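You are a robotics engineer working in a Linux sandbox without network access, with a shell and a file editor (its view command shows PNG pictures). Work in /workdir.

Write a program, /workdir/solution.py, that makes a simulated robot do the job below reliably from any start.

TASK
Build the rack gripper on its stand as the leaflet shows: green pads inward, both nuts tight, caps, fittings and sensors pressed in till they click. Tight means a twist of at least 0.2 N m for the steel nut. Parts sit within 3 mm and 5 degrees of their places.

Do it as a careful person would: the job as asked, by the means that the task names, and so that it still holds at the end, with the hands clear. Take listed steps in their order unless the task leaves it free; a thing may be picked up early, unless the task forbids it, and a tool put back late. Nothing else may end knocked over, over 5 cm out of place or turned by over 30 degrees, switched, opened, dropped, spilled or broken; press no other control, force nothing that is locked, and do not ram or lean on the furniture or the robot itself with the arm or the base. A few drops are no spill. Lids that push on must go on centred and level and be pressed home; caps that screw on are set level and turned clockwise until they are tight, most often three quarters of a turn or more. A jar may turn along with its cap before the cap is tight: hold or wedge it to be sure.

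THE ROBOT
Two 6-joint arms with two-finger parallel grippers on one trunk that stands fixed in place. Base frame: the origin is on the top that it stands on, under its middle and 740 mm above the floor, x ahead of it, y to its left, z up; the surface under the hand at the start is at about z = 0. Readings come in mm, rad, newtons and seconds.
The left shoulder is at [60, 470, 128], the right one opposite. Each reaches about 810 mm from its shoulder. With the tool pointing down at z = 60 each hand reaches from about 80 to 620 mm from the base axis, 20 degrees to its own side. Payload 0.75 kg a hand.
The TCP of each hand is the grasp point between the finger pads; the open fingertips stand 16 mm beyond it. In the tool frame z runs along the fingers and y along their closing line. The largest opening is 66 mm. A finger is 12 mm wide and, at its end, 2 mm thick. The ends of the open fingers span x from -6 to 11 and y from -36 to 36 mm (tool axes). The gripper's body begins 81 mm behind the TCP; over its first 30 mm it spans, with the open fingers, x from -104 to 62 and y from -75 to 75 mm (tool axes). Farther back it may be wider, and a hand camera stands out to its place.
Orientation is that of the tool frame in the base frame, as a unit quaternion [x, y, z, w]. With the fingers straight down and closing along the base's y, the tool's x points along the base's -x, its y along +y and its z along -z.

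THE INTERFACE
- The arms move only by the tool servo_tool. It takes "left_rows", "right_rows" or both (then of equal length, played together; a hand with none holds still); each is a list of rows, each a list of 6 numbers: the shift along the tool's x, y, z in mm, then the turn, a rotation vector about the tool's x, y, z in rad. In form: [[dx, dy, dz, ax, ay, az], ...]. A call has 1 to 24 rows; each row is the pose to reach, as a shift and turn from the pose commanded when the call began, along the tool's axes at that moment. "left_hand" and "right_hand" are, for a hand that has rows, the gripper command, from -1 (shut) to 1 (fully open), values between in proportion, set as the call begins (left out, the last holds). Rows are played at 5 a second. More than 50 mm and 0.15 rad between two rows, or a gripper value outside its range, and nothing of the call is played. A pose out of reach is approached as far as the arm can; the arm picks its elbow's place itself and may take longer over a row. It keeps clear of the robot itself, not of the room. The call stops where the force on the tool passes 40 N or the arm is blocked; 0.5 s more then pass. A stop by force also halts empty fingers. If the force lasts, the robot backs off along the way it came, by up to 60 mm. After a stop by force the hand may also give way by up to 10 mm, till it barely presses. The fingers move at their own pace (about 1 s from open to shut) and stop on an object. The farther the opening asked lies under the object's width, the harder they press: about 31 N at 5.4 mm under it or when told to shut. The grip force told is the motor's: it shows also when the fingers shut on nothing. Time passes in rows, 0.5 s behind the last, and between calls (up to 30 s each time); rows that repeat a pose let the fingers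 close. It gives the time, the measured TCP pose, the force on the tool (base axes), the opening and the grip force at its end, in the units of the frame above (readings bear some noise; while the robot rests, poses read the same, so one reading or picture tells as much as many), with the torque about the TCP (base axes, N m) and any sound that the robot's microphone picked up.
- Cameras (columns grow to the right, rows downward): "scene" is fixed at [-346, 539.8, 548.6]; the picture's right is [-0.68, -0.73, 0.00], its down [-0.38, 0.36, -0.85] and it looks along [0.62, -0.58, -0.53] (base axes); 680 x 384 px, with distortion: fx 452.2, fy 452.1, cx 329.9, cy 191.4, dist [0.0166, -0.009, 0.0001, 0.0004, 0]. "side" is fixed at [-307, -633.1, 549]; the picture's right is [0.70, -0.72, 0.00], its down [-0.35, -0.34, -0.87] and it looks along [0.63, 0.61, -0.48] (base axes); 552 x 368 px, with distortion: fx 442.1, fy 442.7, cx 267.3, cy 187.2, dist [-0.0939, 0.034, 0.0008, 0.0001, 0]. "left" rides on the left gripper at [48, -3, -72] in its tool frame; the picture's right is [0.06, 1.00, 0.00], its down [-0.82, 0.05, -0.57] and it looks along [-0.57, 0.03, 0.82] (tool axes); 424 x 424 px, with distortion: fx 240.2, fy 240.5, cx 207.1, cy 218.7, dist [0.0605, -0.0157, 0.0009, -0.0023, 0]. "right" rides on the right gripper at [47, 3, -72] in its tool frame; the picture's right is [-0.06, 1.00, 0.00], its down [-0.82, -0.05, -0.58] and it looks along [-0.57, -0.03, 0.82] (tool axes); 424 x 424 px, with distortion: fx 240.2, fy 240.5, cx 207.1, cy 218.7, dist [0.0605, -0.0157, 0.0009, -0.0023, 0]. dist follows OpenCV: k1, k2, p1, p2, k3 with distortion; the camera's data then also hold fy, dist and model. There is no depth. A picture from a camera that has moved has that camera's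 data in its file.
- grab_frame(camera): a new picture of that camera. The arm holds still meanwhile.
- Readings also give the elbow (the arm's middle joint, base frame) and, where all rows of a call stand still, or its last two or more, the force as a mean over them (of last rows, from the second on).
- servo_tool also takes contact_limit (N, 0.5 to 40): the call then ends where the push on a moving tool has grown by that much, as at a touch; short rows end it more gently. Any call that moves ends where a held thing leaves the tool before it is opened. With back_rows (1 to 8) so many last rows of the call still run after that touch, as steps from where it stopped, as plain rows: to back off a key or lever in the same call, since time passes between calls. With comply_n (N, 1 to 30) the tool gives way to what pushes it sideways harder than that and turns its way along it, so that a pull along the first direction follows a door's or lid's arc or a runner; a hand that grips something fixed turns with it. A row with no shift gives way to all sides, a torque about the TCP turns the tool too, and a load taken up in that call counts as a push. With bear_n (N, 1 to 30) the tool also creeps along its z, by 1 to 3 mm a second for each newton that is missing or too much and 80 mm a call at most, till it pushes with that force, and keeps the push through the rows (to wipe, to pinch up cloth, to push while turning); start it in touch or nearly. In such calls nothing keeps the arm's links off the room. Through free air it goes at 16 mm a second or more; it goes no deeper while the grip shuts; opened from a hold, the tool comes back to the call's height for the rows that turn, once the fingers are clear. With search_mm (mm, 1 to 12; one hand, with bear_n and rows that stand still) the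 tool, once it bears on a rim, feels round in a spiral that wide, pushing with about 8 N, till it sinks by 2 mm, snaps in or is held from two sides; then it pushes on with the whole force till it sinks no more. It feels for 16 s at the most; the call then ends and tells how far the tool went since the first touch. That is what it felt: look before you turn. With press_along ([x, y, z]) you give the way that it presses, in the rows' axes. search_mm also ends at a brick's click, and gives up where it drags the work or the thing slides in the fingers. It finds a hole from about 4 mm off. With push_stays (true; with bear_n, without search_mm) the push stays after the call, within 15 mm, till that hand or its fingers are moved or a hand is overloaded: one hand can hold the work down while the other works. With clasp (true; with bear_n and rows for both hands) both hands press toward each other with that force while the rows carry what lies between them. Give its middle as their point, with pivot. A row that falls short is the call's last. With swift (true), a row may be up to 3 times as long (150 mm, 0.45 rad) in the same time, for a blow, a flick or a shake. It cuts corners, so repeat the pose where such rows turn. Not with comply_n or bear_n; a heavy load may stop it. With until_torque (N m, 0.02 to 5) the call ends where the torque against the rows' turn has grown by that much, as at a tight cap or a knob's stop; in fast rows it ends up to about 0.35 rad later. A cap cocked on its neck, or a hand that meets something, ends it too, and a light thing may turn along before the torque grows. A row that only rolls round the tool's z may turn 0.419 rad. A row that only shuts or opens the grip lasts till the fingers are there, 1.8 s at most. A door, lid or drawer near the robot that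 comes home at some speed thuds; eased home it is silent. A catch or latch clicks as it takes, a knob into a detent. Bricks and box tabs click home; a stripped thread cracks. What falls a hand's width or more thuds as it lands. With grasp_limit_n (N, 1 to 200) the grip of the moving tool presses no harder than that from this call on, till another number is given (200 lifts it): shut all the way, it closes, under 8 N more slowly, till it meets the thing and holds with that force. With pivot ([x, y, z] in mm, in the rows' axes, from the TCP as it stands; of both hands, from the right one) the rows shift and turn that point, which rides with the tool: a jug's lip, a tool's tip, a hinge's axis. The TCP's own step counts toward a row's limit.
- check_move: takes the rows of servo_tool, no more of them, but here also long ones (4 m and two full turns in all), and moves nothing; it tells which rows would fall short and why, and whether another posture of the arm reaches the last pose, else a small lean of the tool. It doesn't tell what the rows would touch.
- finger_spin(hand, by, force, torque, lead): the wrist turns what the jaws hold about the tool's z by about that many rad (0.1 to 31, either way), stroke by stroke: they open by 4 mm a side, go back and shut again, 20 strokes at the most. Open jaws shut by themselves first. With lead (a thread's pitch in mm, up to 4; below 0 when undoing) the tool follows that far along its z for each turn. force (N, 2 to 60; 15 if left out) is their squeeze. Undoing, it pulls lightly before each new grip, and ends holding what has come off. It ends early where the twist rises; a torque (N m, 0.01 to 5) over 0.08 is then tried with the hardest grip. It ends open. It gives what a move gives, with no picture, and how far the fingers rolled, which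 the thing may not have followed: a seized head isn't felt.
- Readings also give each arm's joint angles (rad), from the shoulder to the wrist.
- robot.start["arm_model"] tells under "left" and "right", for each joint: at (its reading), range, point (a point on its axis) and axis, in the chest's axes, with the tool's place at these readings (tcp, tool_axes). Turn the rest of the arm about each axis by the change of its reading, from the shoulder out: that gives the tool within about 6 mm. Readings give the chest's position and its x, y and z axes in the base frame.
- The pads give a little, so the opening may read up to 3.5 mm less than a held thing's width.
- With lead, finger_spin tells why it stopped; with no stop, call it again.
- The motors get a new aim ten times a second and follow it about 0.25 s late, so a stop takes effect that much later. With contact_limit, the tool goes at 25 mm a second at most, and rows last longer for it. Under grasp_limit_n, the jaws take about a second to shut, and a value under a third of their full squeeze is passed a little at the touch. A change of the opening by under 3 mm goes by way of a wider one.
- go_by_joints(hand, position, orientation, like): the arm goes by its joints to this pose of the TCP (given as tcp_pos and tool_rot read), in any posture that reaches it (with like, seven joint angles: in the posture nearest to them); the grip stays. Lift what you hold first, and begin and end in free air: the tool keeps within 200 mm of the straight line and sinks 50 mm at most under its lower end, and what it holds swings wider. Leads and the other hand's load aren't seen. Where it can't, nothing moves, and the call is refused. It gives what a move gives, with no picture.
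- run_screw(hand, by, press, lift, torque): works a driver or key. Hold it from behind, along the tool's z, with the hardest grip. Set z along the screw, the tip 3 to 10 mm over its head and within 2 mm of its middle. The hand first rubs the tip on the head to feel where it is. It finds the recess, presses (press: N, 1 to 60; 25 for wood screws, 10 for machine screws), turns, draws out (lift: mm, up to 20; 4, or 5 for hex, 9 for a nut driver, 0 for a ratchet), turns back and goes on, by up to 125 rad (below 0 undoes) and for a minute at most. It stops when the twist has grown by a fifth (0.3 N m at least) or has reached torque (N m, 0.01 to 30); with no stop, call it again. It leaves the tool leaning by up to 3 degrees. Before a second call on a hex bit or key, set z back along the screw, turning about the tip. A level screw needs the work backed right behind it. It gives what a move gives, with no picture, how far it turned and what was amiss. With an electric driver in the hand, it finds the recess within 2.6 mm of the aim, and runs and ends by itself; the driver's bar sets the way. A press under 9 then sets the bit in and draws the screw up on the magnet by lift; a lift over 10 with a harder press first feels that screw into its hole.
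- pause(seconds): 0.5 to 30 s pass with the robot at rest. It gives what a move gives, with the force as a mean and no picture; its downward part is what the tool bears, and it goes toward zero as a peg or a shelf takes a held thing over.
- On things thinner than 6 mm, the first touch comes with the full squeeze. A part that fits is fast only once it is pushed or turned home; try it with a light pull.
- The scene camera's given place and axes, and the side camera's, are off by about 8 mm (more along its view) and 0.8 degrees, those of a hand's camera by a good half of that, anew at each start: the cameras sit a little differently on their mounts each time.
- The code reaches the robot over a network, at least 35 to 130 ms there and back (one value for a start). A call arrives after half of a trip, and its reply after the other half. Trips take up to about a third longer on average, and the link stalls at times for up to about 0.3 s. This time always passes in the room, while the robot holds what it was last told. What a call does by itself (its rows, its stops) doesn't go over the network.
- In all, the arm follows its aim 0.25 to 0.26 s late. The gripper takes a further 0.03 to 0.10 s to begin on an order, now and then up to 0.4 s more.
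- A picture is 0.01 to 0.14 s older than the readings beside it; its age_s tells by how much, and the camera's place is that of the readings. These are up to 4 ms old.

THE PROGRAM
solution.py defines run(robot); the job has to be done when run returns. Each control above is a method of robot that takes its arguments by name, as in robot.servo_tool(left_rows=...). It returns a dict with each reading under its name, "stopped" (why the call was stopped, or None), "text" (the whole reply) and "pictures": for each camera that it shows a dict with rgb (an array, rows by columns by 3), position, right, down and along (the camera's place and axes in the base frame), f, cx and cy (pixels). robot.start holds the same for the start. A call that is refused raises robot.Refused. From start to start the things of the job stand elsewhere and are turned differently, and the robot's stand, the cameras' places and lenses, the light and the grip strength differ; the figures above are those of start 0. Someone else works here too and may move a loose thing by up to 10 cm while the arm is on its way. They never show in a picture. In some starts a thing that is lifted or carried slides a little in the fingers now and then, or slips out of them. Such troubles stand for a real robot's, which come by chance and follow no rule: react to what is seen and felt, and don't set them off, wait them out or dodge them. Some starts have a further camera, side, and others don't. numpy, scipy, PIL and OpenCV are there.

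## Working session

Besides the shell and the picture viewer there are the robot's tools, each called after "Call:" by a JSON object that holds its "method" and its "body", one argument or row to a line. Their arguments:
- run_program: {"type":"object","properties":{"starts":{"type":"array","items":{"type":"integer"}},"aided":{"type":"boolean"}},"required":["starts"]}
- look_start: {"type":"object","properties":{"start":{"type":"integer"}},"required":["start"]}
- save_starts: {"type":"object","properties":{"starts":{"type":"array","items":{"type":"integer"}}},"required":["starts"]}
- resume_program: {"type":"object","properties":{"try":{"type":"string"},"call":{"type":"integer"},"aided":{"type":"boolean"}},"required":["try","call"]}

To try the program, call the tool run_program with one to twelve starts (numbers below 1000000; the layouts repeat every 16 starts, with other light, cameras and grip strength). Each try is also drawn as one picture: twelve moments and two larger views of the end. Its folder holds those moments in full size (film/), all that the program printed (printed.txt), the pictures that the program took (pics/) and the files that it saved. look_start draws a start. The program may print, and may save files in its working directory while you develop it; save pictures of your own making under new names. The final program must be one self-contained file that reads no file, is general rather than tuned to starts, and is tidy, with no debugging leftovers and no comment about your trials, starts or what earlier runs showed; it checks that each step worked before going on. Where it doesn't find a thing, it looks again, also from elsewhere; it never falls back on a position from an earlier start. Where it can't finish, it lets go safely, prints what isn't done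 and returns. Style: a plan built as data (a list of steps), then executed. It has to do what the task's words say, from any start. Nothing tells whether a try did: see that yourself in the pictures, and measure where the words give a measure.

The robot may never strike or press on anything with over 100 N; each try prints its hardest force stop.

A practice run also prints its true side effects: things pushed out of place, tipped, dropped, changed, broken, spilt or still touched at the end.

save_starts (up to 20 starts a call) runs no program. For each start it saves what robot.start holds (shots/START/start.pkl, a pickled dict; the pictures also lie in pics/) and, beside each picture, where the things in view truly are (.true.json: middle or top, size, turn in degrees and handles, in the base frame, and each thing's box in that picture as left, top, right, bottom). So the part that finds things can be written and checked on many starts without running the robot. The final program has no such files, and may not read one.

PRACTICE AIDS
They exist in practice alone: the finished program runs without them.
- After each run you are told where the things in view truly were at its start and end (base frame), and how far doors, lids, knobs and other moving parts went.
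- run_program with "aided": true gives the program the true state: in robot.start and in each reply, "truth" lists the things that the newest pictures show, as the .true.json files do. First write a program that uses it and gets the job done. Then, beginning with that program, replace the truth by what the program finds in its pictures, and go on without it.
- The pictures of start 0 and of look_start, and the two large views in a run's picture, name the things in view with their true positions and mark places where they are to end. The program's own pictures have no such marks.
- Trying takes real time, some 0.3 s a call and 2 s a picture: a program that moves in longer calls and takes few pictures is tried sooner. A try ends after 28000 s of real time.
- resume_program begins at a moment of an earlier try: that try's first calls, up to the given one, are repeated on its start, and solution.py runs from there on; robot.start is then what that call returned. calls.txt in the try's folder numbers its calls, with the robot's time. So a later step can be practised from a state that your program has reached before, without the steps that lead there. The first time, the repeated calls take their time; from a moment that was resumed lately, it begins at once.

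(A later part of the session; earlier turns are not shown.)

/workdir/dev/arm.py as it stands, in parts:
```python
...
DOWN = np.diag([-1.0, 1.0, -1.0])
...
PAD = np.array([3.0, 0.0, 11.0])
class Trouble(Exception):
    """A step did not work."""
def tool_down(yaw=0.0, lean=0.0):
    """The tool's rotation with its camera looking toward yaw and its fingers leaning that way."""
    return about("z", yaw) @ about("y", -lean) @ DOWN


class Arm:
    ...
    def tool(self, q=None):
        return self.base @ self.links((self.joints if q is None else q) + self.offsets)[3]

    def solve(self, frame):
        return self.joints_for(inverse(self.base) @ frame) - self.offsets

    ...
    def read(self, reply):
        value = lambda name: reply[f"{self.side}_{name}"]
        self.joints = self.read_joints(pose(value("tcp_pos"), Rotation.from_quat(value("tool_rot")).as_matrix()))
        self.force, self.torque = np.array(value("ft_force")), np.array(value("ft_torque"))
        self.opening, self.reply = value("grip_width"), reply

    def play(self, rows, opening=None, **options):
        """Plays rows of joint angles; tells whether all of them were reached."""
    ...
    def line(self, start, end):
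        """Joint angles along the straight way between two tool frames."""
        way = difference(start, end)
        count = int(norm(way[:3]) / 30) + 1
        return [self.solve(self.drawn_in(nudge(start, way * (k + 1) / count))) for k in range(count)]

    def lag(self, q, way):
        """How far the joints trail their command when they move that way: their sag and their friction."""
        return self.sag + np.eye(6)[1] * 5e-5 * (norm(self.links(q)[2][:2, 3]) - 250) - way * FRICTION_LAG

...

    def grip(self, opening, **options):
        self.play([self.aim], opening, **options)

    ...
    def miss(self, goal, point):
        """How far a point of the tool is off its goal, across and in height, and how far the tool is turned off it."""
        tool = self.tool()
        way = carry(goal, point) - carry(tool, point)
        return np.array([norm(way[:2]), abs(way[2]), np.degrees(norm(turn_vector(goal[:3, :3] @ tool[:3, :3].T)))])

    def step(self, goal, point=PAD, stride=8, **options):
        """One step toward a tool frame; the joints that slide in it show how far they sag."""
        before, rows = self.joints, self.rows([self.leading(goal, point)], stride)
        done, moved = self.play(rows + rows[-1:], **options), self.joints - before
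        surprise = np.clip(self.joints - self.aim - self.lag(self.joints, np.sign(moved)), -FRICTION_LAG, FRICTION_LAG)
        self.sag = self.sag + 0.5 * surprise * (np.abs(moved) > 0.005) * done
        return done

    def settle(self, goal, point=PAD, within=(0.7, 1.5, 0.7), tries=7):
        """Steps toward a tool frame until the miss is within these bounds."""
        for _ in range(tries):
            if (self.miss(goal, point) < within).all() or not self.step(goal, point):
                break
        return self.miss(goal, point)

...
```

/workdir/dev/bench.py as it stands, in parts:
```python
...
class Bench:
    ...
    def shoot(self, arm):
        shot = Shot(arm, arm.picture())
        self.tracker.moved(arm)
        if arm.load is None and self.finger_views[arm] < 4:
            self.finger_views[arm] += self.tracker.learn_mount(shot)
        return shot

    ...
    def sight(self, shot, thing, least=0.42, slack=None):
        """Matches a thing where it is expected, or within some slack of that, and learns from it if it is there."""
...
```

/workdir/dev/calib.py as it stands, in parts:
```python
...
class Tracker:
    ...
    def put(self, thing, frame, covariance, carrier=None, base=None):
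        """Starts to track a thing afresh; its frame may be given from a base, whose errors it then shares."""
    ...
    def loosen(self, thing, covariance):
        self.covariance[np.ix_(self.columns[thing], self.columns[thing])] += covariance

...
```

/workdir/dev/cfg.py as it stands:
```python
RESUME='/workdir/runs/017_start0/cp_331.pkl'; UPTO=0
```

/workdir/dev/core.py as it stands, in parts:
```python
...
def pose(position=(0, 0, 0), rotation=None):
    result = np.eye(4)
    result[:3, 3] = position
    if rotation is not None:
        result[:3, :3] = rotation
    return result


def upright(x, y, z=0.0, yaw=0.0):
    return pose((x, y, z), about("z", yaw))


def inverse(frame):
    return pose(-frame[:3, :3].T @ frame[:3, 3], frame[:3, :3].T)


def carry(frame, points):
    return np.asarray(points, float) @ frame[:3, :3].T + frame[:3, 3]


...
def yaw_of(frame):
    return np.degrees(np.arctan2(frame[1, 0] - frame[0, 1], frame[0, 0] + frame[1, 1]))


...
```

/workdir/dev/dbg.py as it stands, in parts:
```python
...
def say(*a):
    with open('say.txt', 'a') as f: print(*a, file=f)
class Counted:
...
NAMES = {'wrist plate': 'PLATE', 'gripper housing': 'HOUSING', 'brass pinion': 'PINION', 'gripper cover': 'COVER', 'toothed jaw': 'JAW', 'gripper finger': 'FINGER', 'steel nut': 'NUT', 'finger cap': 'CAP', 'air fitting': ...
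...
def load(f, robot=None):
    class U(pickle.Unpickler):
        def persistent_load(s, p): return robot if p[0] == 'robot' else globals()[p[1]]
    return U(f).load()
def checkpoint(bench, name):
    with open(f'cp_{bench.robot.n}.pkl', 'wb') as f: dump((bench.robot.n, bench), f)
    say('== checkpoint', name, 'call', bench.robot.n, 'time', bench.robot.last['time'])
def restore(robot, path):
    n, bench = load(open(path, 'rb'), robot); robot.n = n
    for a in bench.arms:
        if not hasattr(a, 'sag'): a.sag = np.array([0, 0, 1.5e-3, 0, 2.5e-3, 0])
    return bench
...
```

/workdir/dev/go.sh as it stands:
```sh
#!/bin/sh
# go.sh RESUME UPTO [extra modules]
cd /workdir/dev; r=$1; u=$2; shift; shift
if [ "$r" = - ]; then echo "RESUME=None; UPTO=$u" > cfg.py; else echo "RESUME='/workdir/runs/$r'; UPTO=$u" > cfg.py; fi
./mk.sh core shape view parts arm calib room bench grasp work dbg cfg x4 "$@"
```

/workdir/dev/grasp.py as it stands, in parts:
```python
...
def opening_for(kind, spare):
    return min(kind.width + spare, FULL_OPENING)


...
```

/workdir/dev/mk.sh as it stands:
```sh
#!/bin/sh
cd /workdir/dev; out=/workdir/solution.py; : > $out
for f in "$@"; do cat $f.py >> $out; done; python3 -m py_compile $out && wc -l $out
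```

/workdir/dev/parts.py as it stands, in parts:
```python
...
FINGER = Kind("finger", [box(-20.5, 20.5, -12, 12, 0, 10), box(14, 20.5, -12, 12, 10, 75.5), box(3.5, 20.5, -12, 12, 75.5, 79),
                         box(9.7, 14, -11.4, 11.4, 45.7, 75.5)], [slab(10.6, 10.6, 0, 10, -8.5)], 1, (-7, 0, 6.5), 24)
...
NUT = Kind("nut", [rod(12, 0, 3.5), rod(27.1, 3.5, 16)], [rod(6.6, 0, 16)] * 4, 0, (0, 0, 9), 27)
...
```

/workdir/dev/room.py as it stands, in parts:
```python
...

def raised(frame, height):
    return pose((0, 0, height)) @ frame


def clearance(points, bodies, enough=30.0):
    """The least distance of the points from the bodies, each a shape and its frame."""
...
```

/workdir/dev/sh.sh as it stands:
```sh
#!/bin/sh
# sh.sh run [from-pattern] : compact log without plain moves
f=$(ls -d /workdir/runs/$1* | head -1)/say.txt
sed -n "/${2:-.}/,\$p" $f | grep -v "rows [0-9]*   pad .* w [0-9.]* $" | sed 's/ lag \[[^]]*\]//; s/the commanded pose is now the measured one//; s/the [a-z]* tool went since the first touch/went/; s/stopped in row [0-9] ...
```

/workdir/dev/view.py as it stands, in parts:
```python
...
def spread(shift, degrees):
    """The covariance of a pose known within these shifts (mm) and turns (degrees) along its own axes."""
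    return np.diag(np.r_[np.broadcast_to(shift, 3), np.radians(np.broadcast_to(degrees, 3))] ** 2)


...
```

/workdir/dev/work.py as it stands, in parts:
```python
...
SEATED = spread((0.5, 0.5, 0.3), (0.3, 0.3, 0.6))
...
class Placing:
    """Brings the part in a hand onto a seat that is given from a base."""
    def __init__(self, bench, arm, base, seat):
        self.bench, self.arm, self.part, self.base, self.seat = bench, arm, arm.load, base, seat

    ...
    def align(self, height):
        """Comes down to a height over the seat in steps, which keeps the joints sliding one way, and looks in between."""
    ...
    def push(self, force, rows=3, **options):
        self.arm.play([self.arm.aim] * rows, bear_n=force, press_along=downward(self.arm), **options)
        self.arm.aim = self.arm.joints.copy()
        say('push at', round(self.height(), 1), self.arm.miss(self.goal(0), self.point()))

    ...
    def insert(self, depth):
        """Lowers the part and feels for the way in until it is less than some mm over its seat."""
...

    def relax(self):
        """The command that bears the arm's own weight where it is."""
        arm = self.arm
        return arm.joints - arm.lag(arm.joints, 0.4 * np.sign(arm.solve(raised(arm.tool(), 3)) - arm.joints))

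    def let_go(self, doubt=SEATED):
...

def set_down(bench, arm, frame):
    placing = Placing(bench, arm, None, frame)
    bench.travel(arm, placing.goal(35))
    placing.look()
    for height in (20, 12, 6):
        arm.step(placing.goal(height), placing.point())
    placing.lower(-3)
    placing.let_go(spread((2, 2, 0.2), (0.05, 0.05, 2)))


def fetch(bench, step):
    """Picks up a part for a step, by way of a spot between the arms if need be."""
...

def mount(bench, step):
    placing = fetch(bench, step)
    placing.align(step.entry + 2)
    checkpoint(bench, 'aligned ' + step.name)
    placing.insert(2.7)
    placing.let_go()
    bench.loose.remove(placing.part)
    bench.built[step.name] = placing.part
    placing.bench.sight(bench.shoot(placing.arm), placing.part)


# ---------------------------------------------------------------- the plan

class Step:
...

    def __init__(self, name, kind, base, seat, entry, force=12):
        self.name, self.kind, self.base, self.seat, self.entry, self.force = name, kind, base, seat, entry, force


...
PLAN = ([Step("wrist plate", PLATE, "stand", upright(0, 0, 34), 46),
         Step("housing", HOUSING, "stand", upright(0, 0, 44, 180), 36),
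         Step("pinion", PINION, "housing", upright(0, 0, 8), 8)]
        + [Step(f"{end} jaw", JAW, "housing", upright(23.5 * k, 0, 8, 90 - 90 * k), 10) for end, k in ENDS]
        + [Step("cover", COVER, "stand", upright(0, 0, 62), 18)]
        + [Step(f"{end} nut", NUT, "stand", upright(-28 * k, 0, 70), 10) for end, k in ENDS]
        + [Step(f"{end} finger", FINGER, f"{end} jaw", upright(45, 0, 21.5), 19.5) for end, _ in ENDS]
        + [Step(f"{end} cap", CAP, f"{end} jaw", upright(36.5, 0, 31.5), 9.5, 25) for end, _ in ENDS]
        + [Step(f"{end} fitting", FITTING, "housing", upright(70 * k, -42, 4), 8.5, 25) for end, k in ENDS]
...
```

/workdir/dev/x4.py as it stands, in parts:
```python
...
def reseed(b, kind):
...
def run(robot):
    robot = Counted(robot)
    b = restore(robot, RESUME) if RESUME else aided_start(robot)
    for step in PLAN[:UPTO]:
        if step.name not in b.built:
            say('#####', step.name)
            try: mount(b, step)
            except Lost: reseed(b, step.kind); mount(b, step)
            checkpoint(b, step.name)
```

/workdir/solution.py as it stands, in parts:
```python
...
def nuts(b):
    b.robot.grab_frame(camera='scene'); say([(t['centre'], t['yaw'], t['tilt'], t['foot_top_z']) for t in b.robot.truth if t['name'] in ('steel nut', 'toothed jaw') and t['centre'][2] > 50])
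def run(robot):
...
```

Call:
{"method": "resume_program", "body": {
  "try": "017_start0",
  "call": 331,
  "aided": true
}}

```text
start 0: the program ran to its end; ended at 665 s after 54 calls; force stops 1, the hardest at 45 N; side effects: rg jaw0 is still touched; picture: runs/018_start0/film.png
truly, at the start (base frame, mm): wrist plate middle [326.0, 291.0, 5.0], turned 90.0 degrees; gripper housing middle [148.0, 258.0, 9.0], turned -8.0 degrees; brass pinion middle [415.0, 123.0, 11.0], turned 45.0 degrees; gripper cover middle [449.0, 315.0, 4.0], turned -9.0 degrees; toothed jaw middle [52.0, -212.0, 21.0], turned -155.0 degrees; gripper finger middle [413.0, -223.0, 40.0], turned 84.0 degrees; toothed jaw middle [527.0, -286.0, 21.0], turned 154.0 degrees; gripper finger middle [286.0, -163.0, 40.0], turned 125.0 degrees; steel nut middle [263.0, -384.0, 8.0], turned -147.0 degrees; finger cap middle [443.0, 17.0, 8.0], turned -137.0 degrees; air fitting middle [118.0, 107.0, 14.0], turned 63.0 degrees; jaw sensor middle [136.0, -38.0, 20.0], turned 119.0 degrees; steel nut middle [182.0, -135.0, 8.0], turned -54.0 degrees; finger cap middle [127.0, -114.0, 8.0], turned -100.0 degrees; air fitting middle [310.0, -267.0, 14.0], turned -112.0 degrees; jaw sensor middle [398.0, -329.0, 20.0], turned -81.0 degrees
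truly, at the end (base frame, mm): wrist plate middle [331.0, 26.0, 39.0], turned -97.0 degrees; gripper housing middle [331.0, 27.0, 53.0], turned -96.0 degrees; brass pinion middle [331.0, 27.0, 63.0], turned 129.0 degrees; gripper cover middle [331.0, 26.0, 66.0], turned -96.0 degrees; toothed jaw middle [332.0, 46.0, 73.0], turned 84.0 degrees; gripper finger middle [413.0, -223.0, 40.0], turned 84.0 degrees; toothed jaw middle [329.0, 5.0, 73.0], turned -96.0 degrees; gripper finger middle [286.0, -163.0, 40.0], turned 125.0 degrees; steel nut middle [334.0, 55.0, 83.0], turned -60.0 degrees; finger cap middle [443.0, 17.0, 8.0], turned -137.0 degrees; air fitting middle [118.0, 107.0, 14.0], turned 63.0 degrees; jaw sensor middle [136.0, -38.0, 20.0], turned 119.0 degrees; steel nut middle [182.0, -135.0, 8.0], turned -54.0 degrees; finger cap middle [127.0, -114.0, 8.0], turned -100.0 degrees; air fitting middle [310.0, -267.0, 14.0], turned -112.0 degrees; jaw sensor middle [398.0, -329.0, 20.0], turned -81.0 degrees
```

```bash
cd /workdir/dev; cut -c1-230 ../runs/018*/say.txt
```

```text
 332 l rows 2   pad [314.   65.3  89.1] lag [ 1  6 -4  2  6 -3] F [ 3.6 -6.  10.8] w 26.0 
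 333 l rows 2   pad [314.   64.2  87.9] lag [ -1   7 -14  -6  12   1] F [  5.6 -10.7  14.4] w 26.0 
 334 l rows 2   pad [313.8  63.6  87. ] lag [ -2   3 -15  -9   5   5] F [  6.3 -13.3  16. ] w 26.0 
 335 l rows 2   pad [313.2  66.   84.8] lag [ -4  -3  -5  -7 -14   2] F [ 2.3 -7.5  9.4] w 26.0 
lowered to 5.0 [0.8  5.02 0.43]
[([316.0, 60.0, 73.0], 90.0, 0, [52.0, 93.0]), ([316.0, 14.0, 73.0], -90.0, 0, [52.0, 93.0]), ([315.0, 67.0, 85.0], 47.0, 12, [73.0, 97.0])]
 337 l rows 3   pad [315.1  68.4  83.2] lag [-3 -1 -4 -3 -8  8] F [ 0.3 -0.8  6.3] w 25.8 
    q5 -2.842 M [-0.38 -0.13 -0.1 ] t 575.1
 338 l rows 16  {'until_torque': 0.3} pad [316.8  67.6  82.4] lag [ -4   1  -4  -4 -16  -4] F [ 1.3 -5.2  3.8] w 25.3 
    q5 2.846 M [-0.23 -0.13  0.04] t 578.9
[([316.0, 60.0, 73.0], 90.0, 0, [52.0, 93.0]), ([316.0, 14.0, 73.0], -90.0, 0, [52.0, 93.0]), ([315.0, 68.0, 83.0], 99.0, 0, [75.0, 91.0])]
height 2.6402459789481014
 340 l rows 1 open 33  pad [316.3  71.6  79.9] lag [-2  3  1 -1 -6 -1] F [ 1.1 -2.7  7.4] w 33.1 
 341 l rows 16   pad [339.7 101.3  83.4] lag [0 0 0 0 0 0] F [ 4.  -5.6  2. ] w 35.0 stops so far: 1, the hardest at 45 N | stopped in row 16 (left hand): the force on the tool passed its limit at 45 N (the readings are from after
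    q5 -2.32 M [0.2  0.05 0.01] t 584.1
 342 l rows 1 open 0  pad [339.5 102.   83.5] lag [ 1  0 -1  0  4  1] F [-3.8  6.8 -2.8] w 0.0 stops so far: 1, the hardest at 45 N
 343 l rows 14  {'until_torque': 0.3} pad [342.5 102.9  83.7] lag [ 0  2 -3  0  6 -3] F [ 2.7 -2.5  1.1] w 0.0 stops so far: 1, the hardest at 45 N
    q5 2.847 M [0.18 0.12 0.09] t 588.7
[([314.0, 55.0, 73.0], 91.0, 0, [52.0, 93.0]), ([316.0, 13.0, 73.0], -89.0, 0, [52.0, 93.0]), ([315.0, 64.0, 83.0], -54.0, 0, [75.0, 91.0])]
height 4.1543863647180785
 345 l rows 1 open 33  pad [342.4 102.4  83.6] lag [-1  0  0  1  1 -2] F [-0.3 -0.3  0.2] w 32.9 stops so far: 1, the hardest at 45 N
 346 l rows 16   pad [342.3 102.9  84.5] lag [ 4 -1 -2  1  5 11] F [ 2.8 -2.8  2.3] w 32.9 stops so far: 1, the hardest at 45 N
    q5 -2.839 M [ 0.3   0.12 -0.01] t 594.1
 347 l rows 1 open 0  pad [340.6 102.3  84.6] lag [-2 -1 -3  3  9 -3] F [-5.8  8.8 -2.2] w 0.0 stops so far: 1, the hardest at 45 N
 348 l rows 16  {'until_torque': 0.3} pad [341.4 102.7  84.8] lag [-2 -1 -3  0  9 -4] F [0.1 1.7 0.3] w 0.0 stops so far: 1, the hardest at 45 N
    q5 2.846 M [-0.08  0.1   0.02] t 599.1
[([315.0, 56.0, 73.0], 90.0, 0, [52.0, 93.0]), ([316.0, 13.0, 73.0], -89.0, 0, [52.0, 93.0]), ([315.0, 64.0, 83.0], -54.0, 0, [75.0, 91.0])]
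height 5.250401518312643
 350 l rows 1 open 33  pad [342.1 102.   84.7] lag [-2 -2 -1  2  2  0] F [-0.6  0.5 -0.3] w 32.9 stops so far: 1, the hardest at 45 N
 351 l rows 16   pad [339.1 110.2  87.6] lag [  3 -11   5  10  35  54] F [-8.7 17.4 12.4] w 33.8 stops so far: 1, the hardest at 45 N
    q5 -2.796 M [-0.52  0.14 -0.79] t 604.2
 352 l rows 1 open 0  pad [327.9 103.6  87.8] lag [-15 -15  10 -14  35  22] F [-15.7  15.2  11.3] w 0.0 stops so far: 1, the hardest at 45 N
 353 l rows 16  {'until_torque': 0.3} pad [341.  103.3  87. ] lag [-3 -8  1  2  9  0] F [-3.8  6.  -0.5] w 0.0 stops so far: 1, the hardest at 45 N
    q5 2.85 M [ 0.13 -0.02  0.02] t 609.2
[([318.0, 55.0, 73.0], 87.0, 0, [52.0, 93.0]), ([316.0, 13.0, 73.0], -93.0, 0, [52.0, 93.0]), ([318.0, 64.0, 83.0], -55.0, 0, [75.0, 91.0])]
height 7.431534221240469
 355 l rows 1 open 33  pad [341.5 103.6  86.9] lag [ 0 -9  3 -1  5  2] F [-2.2  3.6  1.2] w 32.9 stops so far: 1, the hardest at 45 N
 356 l rows 16   pad [337.9 101.6  87.8] lag [ -5 -11   3  -1   8   9] F [-4.3  5.8  0.6] w 32.9 stops so far: 1, the hardest at 45 N
    q5 -2.841 M [0.24 0.28 0.  ] t 614.3
 357 l rows 1 open 0  pad [338.5 101.6  87.8] lag [ -6 -12   5   2   4   5] F [-5.5  7.2 -0.7] w 0.0 stops so far: 1, the hardest at 45 N
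 358 l rows 16  {'until_torque': 0.3} pad [341.2 102.9  86.5] lag [-3 -8  2  2  4 -4] F [-5.5  8.  -0.2] w 0.0 stops so far: 1, the hardest at 45 N
    q5 2.846 M [-0.1  -0.06  0.02] t 619.2
[([334.0, 46.0, 73.0], 82.0, 0, [52.0, 93.0]), ([328.0, 5.0, 73.0], -98.0, 0, [52.0, 93.0]), ([334.0, 55.0, 83.0], -60.0, 0, [75.0, 91.0])]
height 6.923449235749871
 360 l rows 1 open 33  pad [346.4 108.8  87.5] lag [10 -8  0 11 15  3] F [-0.7  9.2  7. ] w 31.5 stops so far: 1, the hardest at 45 N
 361 l rows 16   pad [319.8  85.   88.4] lag [-41 -11   0 -40  -3  22] F [-10.2  -9.6   3. ] w 30.8 stops so far: 1, the hardest at 45 N
    q5 -2.828 M [ 0.26  0.14 -0.3 ] t 624.3
 362 l rows 1 open 0  pad [333.7  95.6  88.6] lag [-15  -9  -4 -12   5   4] F [-7.   4.4  0.6] w 0.0 stops so far: 1, the hardest at 45 N
 363 l rows 16  {'until_torque': 0.3} pad [341.6 101.3  88.4] lag [ -4 -10  -2   2   3  -1] F [ 1.5 -2.2  3.6] w 0.0 stops so far: 1, the hardest at 45 N
    q5 2.849 M [0.22 0.22 0.05] t 629.3
[([336.0, 54.0, 73.0], 82.0, 0, [52.0, 93.0]), ([328.0, 5.0, 73.0], -98.0, 0, [52.0, 93.0]), ([334.0, 55.0, 83.0], -60.0, 0, [75.0, 91.0])]
height 8.803474964209073
 365 l rows 1 open 33  pad [347.8 106.5  89. ] lag [11 -9 -4  7  8  2] F [-2.3  9.5  1.7] w 32.2 stops so far: 1, the hardest at 45 N
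 366 l rows 16   pad [319.9  84.5  88.2] lag [-41  -9  -3 -40  -3  24] F [ -9.2 -11.6   1.8] w 30.8 stops so far: 1, the hardest at 45 N
    q5 -2.826 M [ 0.24  0.16 -0.33] t 634.4
 367 l rows 1 open 0  pad [332.7  93.2  88.2] lag [-18  -8  -4 -16  -1   7] F [-6.4 -0.8  0.1] w 0.0 stops so far: 1, the hardest at 45 N
 368 l rows 16  {'until_torque': 0.3} pad [341.7 101.3  88.1] lag [-4 -9 -1  2  2 -7] F [-2.2  3.1  1.8] w 0.0 stops so far: 1, the hardest at 45 N
    q5 2.843 M [0.   0.03 0.03] t 639.4
[([336.0, 55.0, 73.0], 82.0, 0, [52.0, 93.0]), ([328.0, 6.0, 73.0], -98.0, 0, [52.0, 93.0]), ([334.0, 55.0, 83.0], -60.0, 0, [75.0, 91.0])]
height 8.504548330664974
 370 l rows 1 open 33  pad [347.9 106.5  88.7] lag [ 8 -8 -5 14  9  1] F [-1.9  9.4  2.4] w 32.2 stops so far: 1, the hardest at 45 N
 371 l rows 16   pad [320.3  84.6  88.6] lag [-40  -9  -4 -40  -1  25] F [-11.   -7.8   3.4] w 30.8 stops so far: 1, the hardest at 45 N
    q5 -2.825 M [ 0.15  0.22 -0.26] t 644.5
 372 l rows 1 open 0  pad [333.4  92.6  88.6] lag [-16  -8  -6 -19  -3   8] F [-7.   0.1  1.3] w 0.0 stops so far: 1, the hardest at 45 N
 373 l rows 16  {'until_torque': 0.3} pad [342.  101.2  88. ] lag [-4 -7 -4  4  4 -4] F [-0.1  1.1  1.9] w 0.0 stops so far: 1, the hardest at 45 N
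    q5 2.846 M [-0.15 -0.01  0.02] t 649.4
[([336.0, 54.0, 73.0], 82.0, 0, [52.0, 93.0]), ([328.0, 6.0, 73.0], -98.0, 0, [52.0, 93.0]), ([334.0, 55.0, 83.0], -60.0, 0, [75.0, 91.0])]
height 8.412503713725968
 375 l rows 1 open 33  pad [347.8 106.2  88.9] lag [ 7 -8 -4 15  8 -3] F [0.9 6.4 3.2] w 32.0 stops so far: 1, the hardest at 45 N
 376 l rows 16   pad [320.1  84.8  88.5] lag [-41 -11   0 -39  -5  21] F [-15.7  -1.3  -3.1] w 31.1 stops so far: 1, the hardest at 45 N
    q5 -2.829 M [-0.29 -0.2  -0.33] t 654.5
 377 l rows 1 open 0  pad [334.6  96.   88.6] lag [-14 -10  -3 -11   3   3] F [-5.7  2.1  1.3] w 0.0 stops so far: 1, the hardest at 45 N
 378 l rows 16  {'until_torque': 0.3} pad [342.  101.4  87.9] lag [-3 -9 -1  2  2 -5] F [-0.2 -0.1  1.9] w 0.0 stops so far: 1, the hardest at 45 N
    q5 2.845 M [-0.08 -0.01  0.03] t 659.5
[([336.0, 54.0, 73.0], 82.0, 0, [52.0, 93.0]), ([328.0, 6.0, 73.0], -98.0, 0, [52.0, 93.0]), ([334.0, 55.0, 83.0], -60.0, 0, [75.0, 91.0])]
height 8.305049890674582
 380 l rows 1 open 33  pad [347.7 106.4  88.9] lag [ 7 -9 -3 15  7 -3] F [-0.2  7.1  2.3] w 32.2 stops so far: 1, the hardest at 45 N
== checkpoint tight call 380 time 660.8
 381 l rows 2   pad [347.8 106.4  88.9] lag [ 7 -9 -3 15  6 -5] F [4.3 0.8 6.4] w 32.2 stops so far: 1, the hardest at 45 N
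    q5 2.875 M [0.24 0.13 0.05] t 661.8
 382 l rows 2   pad [348.2 106.2  88.8] lag [ 8 -9 -3 16  5 -5] F [4.7 0.4 6.2] w 32.2 stops so far: 1, the hardest at 45 N
    q5 2.905 M [0.22 0.14 0.1 ] t 662.8
 383 l rows 2   pad [348.3 105.9  88.8] lag [  9 -10  -1  13   1  -1] F [ 8.2 -4.8  8.4] w 32.2 stops so far: 1, the hardest at 45 N
    q5 2.939 M [0.26 0.16 0.07] t 663.8
 384 l rows 2   pad [348.5 105.8  88.7] lag [  9  -9  -2  15   2 -17] F [ 6.6 -3.4  7.1] w 32.2 stops so far: 1, the hardest at 45 N
    q5 2.953 M [0.11 0.28 0.2 ] t 664.8
[([332.0, 46.0, 73.0], 84.0, 0, [52.0, 93.0]), ([329.0, 5.0, 73.0], -97.0, 0, [52.0, 93.0]), ([334.0, 55.0, 83.0], -60.0, 0, [75.0, 91.0])]
```

```bash
cd /workdir/dev; cat > x5.py <<'E'
def roll(arm, to, **options):
    count = int(abs(to - arm.aim[5]) / options.pop('pace', 0.4)) + 1
    rows = list(np.linspace(arm.aim, np.r_[arm.aim[:5], to], count + 1)[1:])
    ok = arm.play(rows + rows[-1:], **options); say('    q5', arm.joints[5].round(3), 'axis', carry(arm.tool(), (0, 0, 11)), 'M', arm.torque, 't', arm.reply['time'])
    return ok
def nuts(b):
    b.robot.grab_frame(camera='scene'); say([(t['centre'], t['yaw'], t['tilt'], t['foot_top_z']) for t in b.robot.truth if t['name'] in ('steel nut', 'toothed jaw') and t['centre'][2] > 50])
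def run(robot):
    robot = Counted(robot); b = restore(robot, RESUME)
    arm = b.arms[0]; base = b.built['stand']
    seat = PLAN[6].seat
    pl = Placing(b, arm, base, seat @ upright(0, 0, 0, yaw_of(inverse(base.frame @ seat) @ arm.tool() @ arm.load.frame)))
    pl.push(8, search_mm=3); nuts(b)
    nut = arm.load
    axis = np.array([0, 0, 11.0])
    def goal(h):
        yaw = yaw_of(arm.tool() @ pose(rotation=DOWN))
        return pose(carry(base.frame @ seat, (0, 0, h)), tool_down(yaw)) @ pose(-axis)
    arm.play([pl.relax()] * 3, 34); arm.load = None
    b.tracker.put(nut, raised(seat, 5), spread((.5, .5, 3), 1), base=base); b.loose.remove(nut); b.built['left nut'] = nut
    for k in range(7):
        arm.play(arm.rows(arm.line(arm.tool(), raised(arm.tool(), 28)), 10))
        roll(arm, -2.85, opening=38)
        sh = b.shoot(arm); b.sight(sh, base); b.tracker.loosen(nut, spread((.1, .1, 1.5), .1)); b.sight(sh, nut); say('nut', carry(inverse(base.frame @ seat), nut.frame[:3, 3]))
        top = carry(inverse(base.frame @ seat), nut.frame[:3, 3])[2] + 16
        for h in (top + 14, top + 6, top, top - 3): arm.step(goal(h), axis)
        say('miss', arm.miss(goal(top - 3), axis))
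        arm.grip(0)
        ok = roll(arm, 2.85, until_torque=0.3); nuts(b)
        if not ok: break
        arm.play([pl.relax()] * 2, 33)
    checkpoint(b, 'tight')
E
sh go.sh 017_start0/cp_331.pkl 0 x5
```

```text
1265 /workdir/solution.py
```

Call:
{"method": "resume_program", "body": {
  "try": "017_start0",
  "call": 331,
  "aided": true
}}

```text
start 0: the program ran to its end; ended at 689 s after 86 calls; force stops 0; side effects: rg nut0 is still touched; picture: runs/019_start0/film.png
truly, at the start (base frame, mm): wrist plate middle [326.0, 291.0, 5.0], turned 90.0 degrees; gripper housing middle [148.0, 258.0, 9.0], turned -8.0 degrees; brass pinion middle [415.0, 123.0, 11.0], turned 45.0 degrees; gripper cover middle [449.0, 315.0, 4.0], turned -9.0 degrees; toothed jaw middle [52.0, -212.0, 21.0], turned -155.0 degrees; gripper finger middle [413.0, -223.0, 40.0], turned 84.0 degrees; toothed jaw middle [527.0, -286.0, 21.0], turned 154.0 degrees; gripper finger middle [286.0, -163.0, 40.0], turned 125.0 degrees; steel nut middle [263.0, -384.0, 8.0], turned -147.0 degrees; finger cap middle [443.0, 17.0, 8.0], turned -137.0 degrees; air fitting middle [118.0, 107.0, 14.0], turned 63.0 degrees; jaw sensor middle [136.0, -38.0, 20.0], turned 119.0 degrees; steel nut middle [182.0, -135.0, 8.0], turned -54.0 degrees; finger cap middle [127.0, -114.0, 8.0], turned -100.0 degrees; air fitting middle [310.0, -267.0, 14.0], turned -112.0 degrees; jaw sensor middle [398.0, -329.0, 20.0], turned -81.0 degrees
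truly, at the end (base frame, mm): wrist plate middle [315.0, 40.0, 39.0], turned -90.0 degrees; gripper housing middle [315.0, 41.0, 53.0], turned -90.0 degrees; brass pinion middle [315.0, 41.0, 62.0], turned 134.0 degrees; gripper cover middle [315.0, 41.0, 66.0], turned -90.0 degrees; toothed jaw middle [315.0, 61.0, 72.0], turned 90.0 degrees; gripper finger middle [413.0, -223.0, 40.0], turned 84.0 degrees; toothed jaw middle [315.0, 15.0, 72.0], turned -90.0 degrees; gripper finger middle [286.0, -163.0, 40.0], turned 125.0 degrees; steel nut middle [314.0, 69.0, 78.0], turned 10.0 degrees; finger cap middle [443.0, 17.0, 8.0], turned -137.0 degrees; air fitting middle [118.0, 107.0, 14.0], turned 63.0 degrees; jaw sensor middle [136.0, -38.0, 20.0], turned 119.0 degrees; steel nut middle [182.0, -135.0, 8.0], turned -54.0 degrees; finger cap middle [127.0, -114.0, 8.0], turned -100.0 degrees; air fitting middle [310.0, -267.0, 14.0], turned -112.0 degrees; jaw sensor middle [398.0, -329.0, 20.0], turned -81.0 degrees
```

```bash
cd /workdir/dev; sh sh.sh 019 . 260 | grep -v "see stand\|open 38"
```

```text
 332 l rows 3  {'bear_n': 8, 'search_mm': 3} pad [313.2  65.7  83.8] F [ 4.2 -6.9  5.3] w 25.3 went: [-1.6, 0.9, -5.1] | : it sank and bears again, or is held from two sides; 
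push at 4.0 [0.91 4.03 0.78]
[([316.0, 60.0, 73.0], 90.0, 0, [52.0, 93.0]), ([316.0, 14.0, 73.0], -90.0, 0, [52.0, 93.0]), ([315.0, 68.0, 84.0], 55.0, 0, [76.0, 92.0])]
 334 l rows 3 open 34  pad [314.5  64.6  88. ] F [-2.4  1.9 -7.4] w 34.3 
    q5 -2.848 axis [314.53  68.67 104.87] M [ 0.27  0.11 -0.02] t 579.1
   338 see nut 0.54 n192 [-0.   0.2  1.3] [-0.2  0.1  0. ]
nut [-0.02  0.19  6.28]
miss [0.97 0.53 0.89]
 343 l rows 1 open 0  pad [315.5  67.2  87.5] F [ 2.7 -4.3  1.4] w 25.8 
 344 l rows 16  {'until_torque': 0.3} pad [317.   67.3  87.2] F [  8.5 -13.    1.1] w 25.3 
    q5 2.842 axis [314.62  69.19  87.19] M [0.19 0.23 0.1 ] t 589.4
[([316.0, 60.0, 73.0], 90.0, 0, [52.0, 93.0]), ([316.0, 14.0, 73.0], -90.0, 0, [52.0, 93.0]), ([315.0, 68.0, 83.0], 96.0, 0, [75.0, 92.0])]
 346 l rows 2 open 33  pad [316.4  66.7  88.8] F [-0.2  1.4 -6.8] w 33.1 
    q5 -2.844 axis [314.    69.37 106.89] M [ 0.05 -0.03 -0.03] t 595.8
   350 see nut 0.59 n192 [ 0.5 -0.1 -0.7] [0.1 0.  0. ]
nut [0.3  0.2  5.61]
miss [0.57 4.01 0.49]
 355 l rows 1 open 0  pad [315.9  66.1  92.3] F [-0.6  1.1  5.5] w 25.3 
 356 l rows 16  {'until_torque': 0.3} pad [317.8  67.2  91.3] F [-3.9  4.8  1.6] w 25.3 
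    q5 2.847 axis [315.45  69.01  91.27] M [-0.1  -0.13  0.03] t 606.6
[([316.0, 60.0, 73.0], 90.0, 0, [52.0, 93.0]), ([316.0, 14.0, 73.0], -90.0, 0, [52.0, 93.0]), ([315.0, 68.0, 83.0], 130.0, 0, [75.0, 91.0])]
 358 l rows 2 open 33  pad [317.5  68.2  91.7] F [-2.1  3.4 -7.3] w 33.1 
    q5 -2.847 axis [315.45  70.88 110.89] M [ 0.24  0.22 -0.04] t 612.5
   362 see nut 0.53 n192 [-0.2  0.3 -1.3] [-0.1 -0.1 -0. ]
nut [0.2  0.3  4.37]
miss [1.73 0.36 0.96]
 367 l rows 1 open 0  pad [315.6  66.1  87.6] F [ 5.9 -8.3  0.2] w 25.5 
 368 l rows 16  {'until_torque': 0.3} pad [317.3  66.9  87.3] F [ 2.9 -5.9  0.5] w 25.3 
    q5 2.85 axis [314.94  68.79  87.27] M [0.29 0.16 0.05] t 623.0
[([316.0, 60.0, 73.0], 90.0, 0, [52.0, 93.0]), ([316.0, 14.0, 73.0], -90.0, 0, [52.0, 93.0]), ([315.0, 68.0, 82.0], 160.0, 0, [74.0, 90.0])]
 370 l rows 2 open 33  pad [317.2  67.7  88.3] F [-2.6  4.3 -6.9] w 33.4 
    q5 -2.841 axis [314.72  70.81 106.59] M [ 0.12  0.08 -0.03] t 628.8
   374 see nut 0.52 n192 [ 0.2 -0.1 -0.4] [-0.  0. -0.]
nut [0.31 0.23 3.94]
miss [0.8  0.73 0.18]
 379 l rows 1 open 0  pad [315.6  66.4  86.6] F [-0.4  1.9  6.3] w 25.8 
 380 l rows 16  {'until_torque': 0.3} pad [317.3  67.6  85.4] F [-2.3  5.1  1.3] w 25.5 
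    q5 2.839 axis [314.91  69.44  85.43] M [-0.29 -0.21  0.07] t 639.8
[([316.0, 60.0, 73.0], 90.0, 0, [52.0, 93.0]), ([316.0, 14.0, 73.0], -90.0, 0, [52.0, 93.0]), ([315.0, 68.0, 81.0], -166.0, 0, [73.0, 89.0])]
 382 l rows 2 open 33  pad [315.9  68.7  85.8] F [-2.1  4.3 -5.8] w 32.7 
    q5 -2.842 axis [312.72  71.25 104.56] M [ 0.01  0.11 -0.02] t 645.6
   386 see nut 0.53 n192 [ 0.4 -0.1 -1.1] [-0.  -0.1 -0. ]
nut [0.51 0.21 2.89]
miss [0.81 4.25 0.48]
 391 l rows 1 open 0  pad [315.5  67.1  90. ] F [ 4.9 -8.7  0.4] w 25.8 
 392 l rows 16  {'until_torque': 0.3} pad [316.7  67.9  89.6] F [ 4.5 -8.8  0.1] w 25.8 
    q5 2.848 axis [314.32  69.74  89.58] M [0.17 0.16 0.05] t 655.7
[([316.0, 60.0, 73.0], 90.0, 0, [52.0, 93.0]), ([316.0, 14.0, 73.0], -90.0, 0, [52.0, 93.0]), ([315.0, 68.0, 80.0], -133.0, 0, [72.0, 88.0])]
 394 l rows 2 open 33  pad [316.9  68.   89.7] F [ 2.8 -2.8 -2.9] w 32.9 
    q5 -2.845 axis [314.09  70.68 107.8 ] M [-0.01 -0.02 -0.06] t 661.6
   398 see nut 0.50 n193 [-0.1  0.1 -2.2] [-0.  -0.2 -0. ]
nut [0.5  0.25 0.75]
miss [0.48 0.81 0.34]
 403 l rows 1 open 0  pad [315.5  66.6  82.4] F [-5.6  8.5  0.5] w 26.0 
 404 l rows 16  {'until_torque': 0.3} pad [316.8  67.4  81.5] F [-1.1 -0.1  2.4] w 26.0 
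    q5 2.845 axis [314.49  69.28  81.52] M [-0.06 -0.15  0.07] t 672.4
[([316.0, 60.0, 73.0], 90.0, 0, [52.0, 93.0]), ([316.0, 14.0, 73.0], -90.0, 0, [52.0, 93.0]), ([315.0, 68.0, 79.0], -99.0, 0, [71.0, 87.0])]
 406 l rows 2 open 33  pad [317.5  68.5  82.4] F [-3.9  6.2 -6. ] w 32.9 
    q5 -2.845 axis [314.56  71.18 100.34] M [-0.21 -0.04  0.  ] t 678.3
   410 see nut 0.51 n193 [-0.2  0.3 -0.4] [ 0.1 -0.   0. ]
nut [0.44 0.38 0.31]
miss [1.27 0.76 1.02]
 415 l rows 1 open 0  pad [315.9  65.8  84. ] F [  8.9 -14.7   0.9] w 25.8 
 416 l rows 16  {'until_torque': 0.3} pad [324.7  69.2  83.8] F [ 4.4 -2.8  6.1] w 23.9 : the torque grew by the amount asked; 
    q5 2.251 axis [321.73  69.45  83.71] M [-0.4  -0.09 -0.48] t 688.6
[([315.0, 61.0, 72.0], 90.0, 0, [52.0, 93.0]), ([315.0, 15.0, 72.0], -90.0, 0, [52.0, 93.0]), ([314.0, 69.0, 78.0], 10.0, 0, [70.0, 86.0])]
== checkpoint tight call 417 time 688.6
```

```bash
cd /workdir/dev; python3 - <<'E'
s=open('arm.py').read()
s=s.replace('''    def grip(self, opening, **options):''','''    def roll(self, angle, pace=0.4, opening=None, **options):
        """Turns the last joint alone to an angle, by so many rad a row."""
        rows = list(np.linspace(self.aim, np.r_[self.aim[:5], angle], int(abs(angle - self.aim[5]) / pace) + 2)[1:])
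        return self.play(rows + rows[-1:], opening, **options)

    def relaxed(self):
        """The command that just bears the arm's own weight where it is."""
        return self.joints - self.lag(self.joints, 0.25 * np.sign(self.solve(raised(self.tool(), 3)) - self.joints))

    def rise(self, height):
        self.play(self.rows(self.line(self.tool(), raised(self.tool(), height)), 12))

    def grip(self, opening, **options):''')
open('arm.py','w').write(s)
s=open('room.py').read()
r='''def raised(frame, height):
    return pose((0, 0, height)) @ frame


'''
s=s.replace(r,''); open('room.py','w').write(s)
s=open('core.py').read(); s=s.replace('def inverse(frame)',r+'def inverse(frame)'); open('core.py','w').write(s)
s=open('work.py').read()
a=s.index('    def relax('); b=s.index('def set_down(')
s=s[:a]+'''    def let_go(self, doubt=SEATED, height=0.0):
        arm, part = self.arm, self.part
        arm.play([arm.relaxed()] * 3, opening_for(part.kind, 8))
        arm.load = None
        self.bench.tracker.put(part, raised(self.seat, height), doubt, base=self.base)
        arm.rise(50)


'''+s[b:]
a=s.index('def mount('); b=s.index('# ---------------------------------------------------------------- the plan')
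s=s[:a]+'''def finish(bench, step, placing, doubt=SEATED, height=0.0):
    placing.let_go(doubt, height)
    bench.loose.remove(placing.part)
    bench.built[step.name] = placing.part
    bench.sight(bench.shoot(placing.arm), placing.part)


def mount(bench, step):
    placing = fetch(bench, step)
    placing.align(step.entry + 2)
    checkpoint(bench, 'aligned ' + step.name)
    placing.insert(2.7)
    finish(bench, step, placing)


def press_in(bench, step):
    placing = fetch(bench, step)
    placing.align(step.entry + 2)
    checkpoint(bench, 'aligned ' + step.name)
    placing.push(10, search_mm=3)
    truth(bench, step)
    placing.push(25, rows=10)
    truth(bench, step)
    finish(bench, step, placing)


def screw_on(bench, step):
    placing = fetch(bench, step)
    placing.align(step.entry + 2)
    checkpoint(bench, 'aligned ' + step.name)
    for _ in range(3):
        placing.push(8, search_mm=3)
        if placing.height() < 7.5:
            break
    finish(bench, step, placing, spread((0.5, 0.5, 2), 0.5), 6.0)
    tighten(bench, step, placing.arm)


def tighten(bench, step, arm):
    """Turns a nut stroke by stroke until it resists, then slowly up to its torque."""
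    nut, base, axis = bench.built[step.name], bench.built[step.base], PAD * (0, 0, 1)
    goal = lambda height: pose(carry(base.frame @ step.seat, (0, 0, height)), tool_down(yaw_of(arm.tool() @ pose(rotation=DOWN)))) @ pose(-axis)
    resists = False
    for _ in range(16):
        arm.roll(-ROLL_RANGE, opening=opening_for(NUT, 11))
        shot = bench.shoot(arm)
        bench.sight(shot, base)
        bench.tracker.loosen(nut, spread((0.1, 0.1, 1.5), 0.1))
        bench.sight(shot, nut)
        gap = carry(inverse(base.frame @ step.seat), nut.frame[:3, 3])[2]
        say('nut gap', gap)
        for height in (30, 22, 16, 12):
            arm.step(goal(max(gap, 0) + height), axis)
        say(arm.settle(goal(max(gap, 0) + 11), axis, (1.5, 2.0, 2.0), 3))
        arm.grip(0)
        if resists:
            stopped = not arm.roll(arm.aim[5] + 1.0, 0.045, until_torque=0.3)
        else:
            stopped = not arm.roll(ROLL_RANGE, until_torque=0.15)
        say('   M', arm.torque, 'q5', arm.joints[5], 'axis', carry(arm.tool(), axis)); truth(bench, step)
        arm.play([arm.relaxed()] * 2, opening_for(NUT, 7))
        arm.rise(30)
        if stopped and resists:
            return
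        resists = stopped
    raise Trouble("the nut did not get tight")


'''+s[b:]
s=s.replace('''    def __init__(self, name, kind, base, seat, entry, force=12):
        self.name, self.kind, self.base, self.seat, self.entry, self.force = name, kind, base, seat, entry, force''','''    def __init__(self, name, kind, base, seat, entry, action=mount):
        self.name, self.kind, self.base, self.seat, self.entry, self.action = name, kind, base, seat, entry, action''')
s=s.replace("0, 70), 10)","0, 70), 10, screw_on)").replace(", 25) for",", press_in) for")
s=s.replace("LYING = ","ROLL_RANGE = 2.85\nLYING = ")
open('work.py','w').write(s)
s=open('x4.py').read()
s=s.replace("try: mount(b, step)","try: step.action(b, step)").replace("reseed(b, step.kind); mount(b, step)","reseed(b, step.kind); step.action(b, step)").replace("            checkpoint(b, step.name)","            truth(b, step); checkpoint(b, step.name)")
s+='''
def truth(b, step):
    if 'truth' not in b.robot.start: return
    b.robot.grab_frame(camera='scene'); back = inverse(b.built['housing' if 'housing' in b.built else 'stand'].frame)
    say('   TRUTH', [(np.round(carry(back, t['centre']), 1).tolist(), t['yaw'], t['tilt'], t['foot_top_z']) for t in b.robot.truth if NAMES.get(t['name']) and globals()[NAMES[t['name']]] is step.kind and t['centre'][2] > 36 + 8 * (step.kind is FINGER)])
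'''
open('x4.py','w').write(s)
E
cat > x5.py <<'E'
def run(robot):
    robot = Counted(robot); b = restore(robot, RESUME)
    arm = b.arms[0]; arm.play([arm.relaxed()] * 2, 35); arm.rise(30)
    tighten(b, PLAN[6], arm)
    for step in PLAN[7:UPTO]:
        say('#####', step.name)
        try: step.action(b, step)
        except Lost: reseed(b, step.kind); step.action(b, step)
        truth(b, step); checkpoint(b, step.name)
E
sh go.sh 019_start0/cp_417.pkl 12 x5
```

```text
1311 /workdir/solution.py
```

Call:
{"method": "resume_program", "body": {
  "try": "019_start0",
  "call": 417,
  "aided": true
}}

```text
start 0: the program crashed; ended at 1097 s after 286 calls; force stops 2, the hardest at 40 N; side effects: rg keeper0 is still touched; picture: runs/020_start0/film.png
truly, at the start (base frame, mm): wrist plate middle [326.0, 291.0, 5.0], turned 90.0 degrees; gripper housing middle [148.0, 258.0, 9.0], turned -8.0 degrees; brass pinion middle [415.0, 123.0, 11.0], turned 45.0 degrees; gripper cover middle [449.0, 315.0, 4.0], turned -9.0 degrees; toothed jaw middle [52.0, -212.0, 21.0], turned -155.0 degrees; gripper finger middle [413.0, -223.0, 40.0], turned 84.0 degrees; toothed jaw middle [527.0, -286.0, 21.0], turned 154.0 degrees; gripper finger middle [286.0, -163.0, 40.0], turned 125.0 degrees; steel nut middle [263.0, -384.0, 8.0], turned -147.0 degrees; finger cap middle [443.0, 17.0, 8.0], turned -137.0 degrees; air fitting middle [118.0, 107.0, 14.0], turned 63.0 degrees; jaw sensor middle [136.0, -38.0, 20.0], turned 119.0 degrees; steel nut middle [182.0, -135.0, 8.0], turned -54.0 degrees; finger cap middle [127.0, -114.0, 8.0], turned -100.0 degrees; air fitting middle [310.0, -267.0, 14.0], turned -112.0 degrees; jaw sensor middle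 [398.0, -329.0, 20.0], turned -81.0 degrees
truly, at the end (base frame, mm): wrist plate middle [315.0, 40.0, 39.0], turned -90.0 degrees; gripper housing middle [315.0, 41.0, 53.0], turned -90.0 degrees; brass pinion middle [315.0, 41.0, 62.0], turned 134.0 degrees; gripper cover middle [315.0, 41.0, 66.0], turned -90.0 degrees; toothed jaw middle [314.0, 60.0, 72.0], turned 90.0 degrees; gripper finger middle [314.0, -35.0, 115.0], turned -90.0 degrees; toothed jaw middle [315.0, 15.0, 72.0], turned -90.0 degrees; gripper finger middle [337.0, 186.0, 19.0], turned 156.0 degrees; steel nut middle [314.0, 69.0, 78.0], turned 17.0 degrees; finger cap middle [313.0, 103.0, 126.0], turned 46.0 degrees; air fitting middle [118.0, 107.0, 14.0], turned 63.0 degrees; jaw sensor middle [136.0, -38.0, 20.0], turned 119.0 degrees; steel nut middle [314.0, 13.0, 78.0], turned 65.0 degrees; finger cap middle [127.0, -114.0, 8.0], turned -100.0 degrees; air fitting middle [310.0, -267.0, 14.0], turned -112.0 degrees; jaw sensor middle [398.0, -329.0, 20.0], turned -81.0 degrees
Traceback (most recent call last):
  File "solution.py", line 1309, in run
    try: step.action(b, step)
         ~~~~~~~~~~~^^^^^^^^^
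  File "solution.py", line 1123, in press_in
    placing.align(step.entry + 2)
    ~~~~~~~~~~~~~^^^^^^^^^^^^^^^^
  File "solution.py", line 1035, in align
    self.look()
    ~~~~~~~~~^^
  File "solution.py", line 1026, in look
    raise Trouble(f"the {self.part.kind.name} is not in the hand")
<run_path>.Trouble: the cap is not in the hand
```

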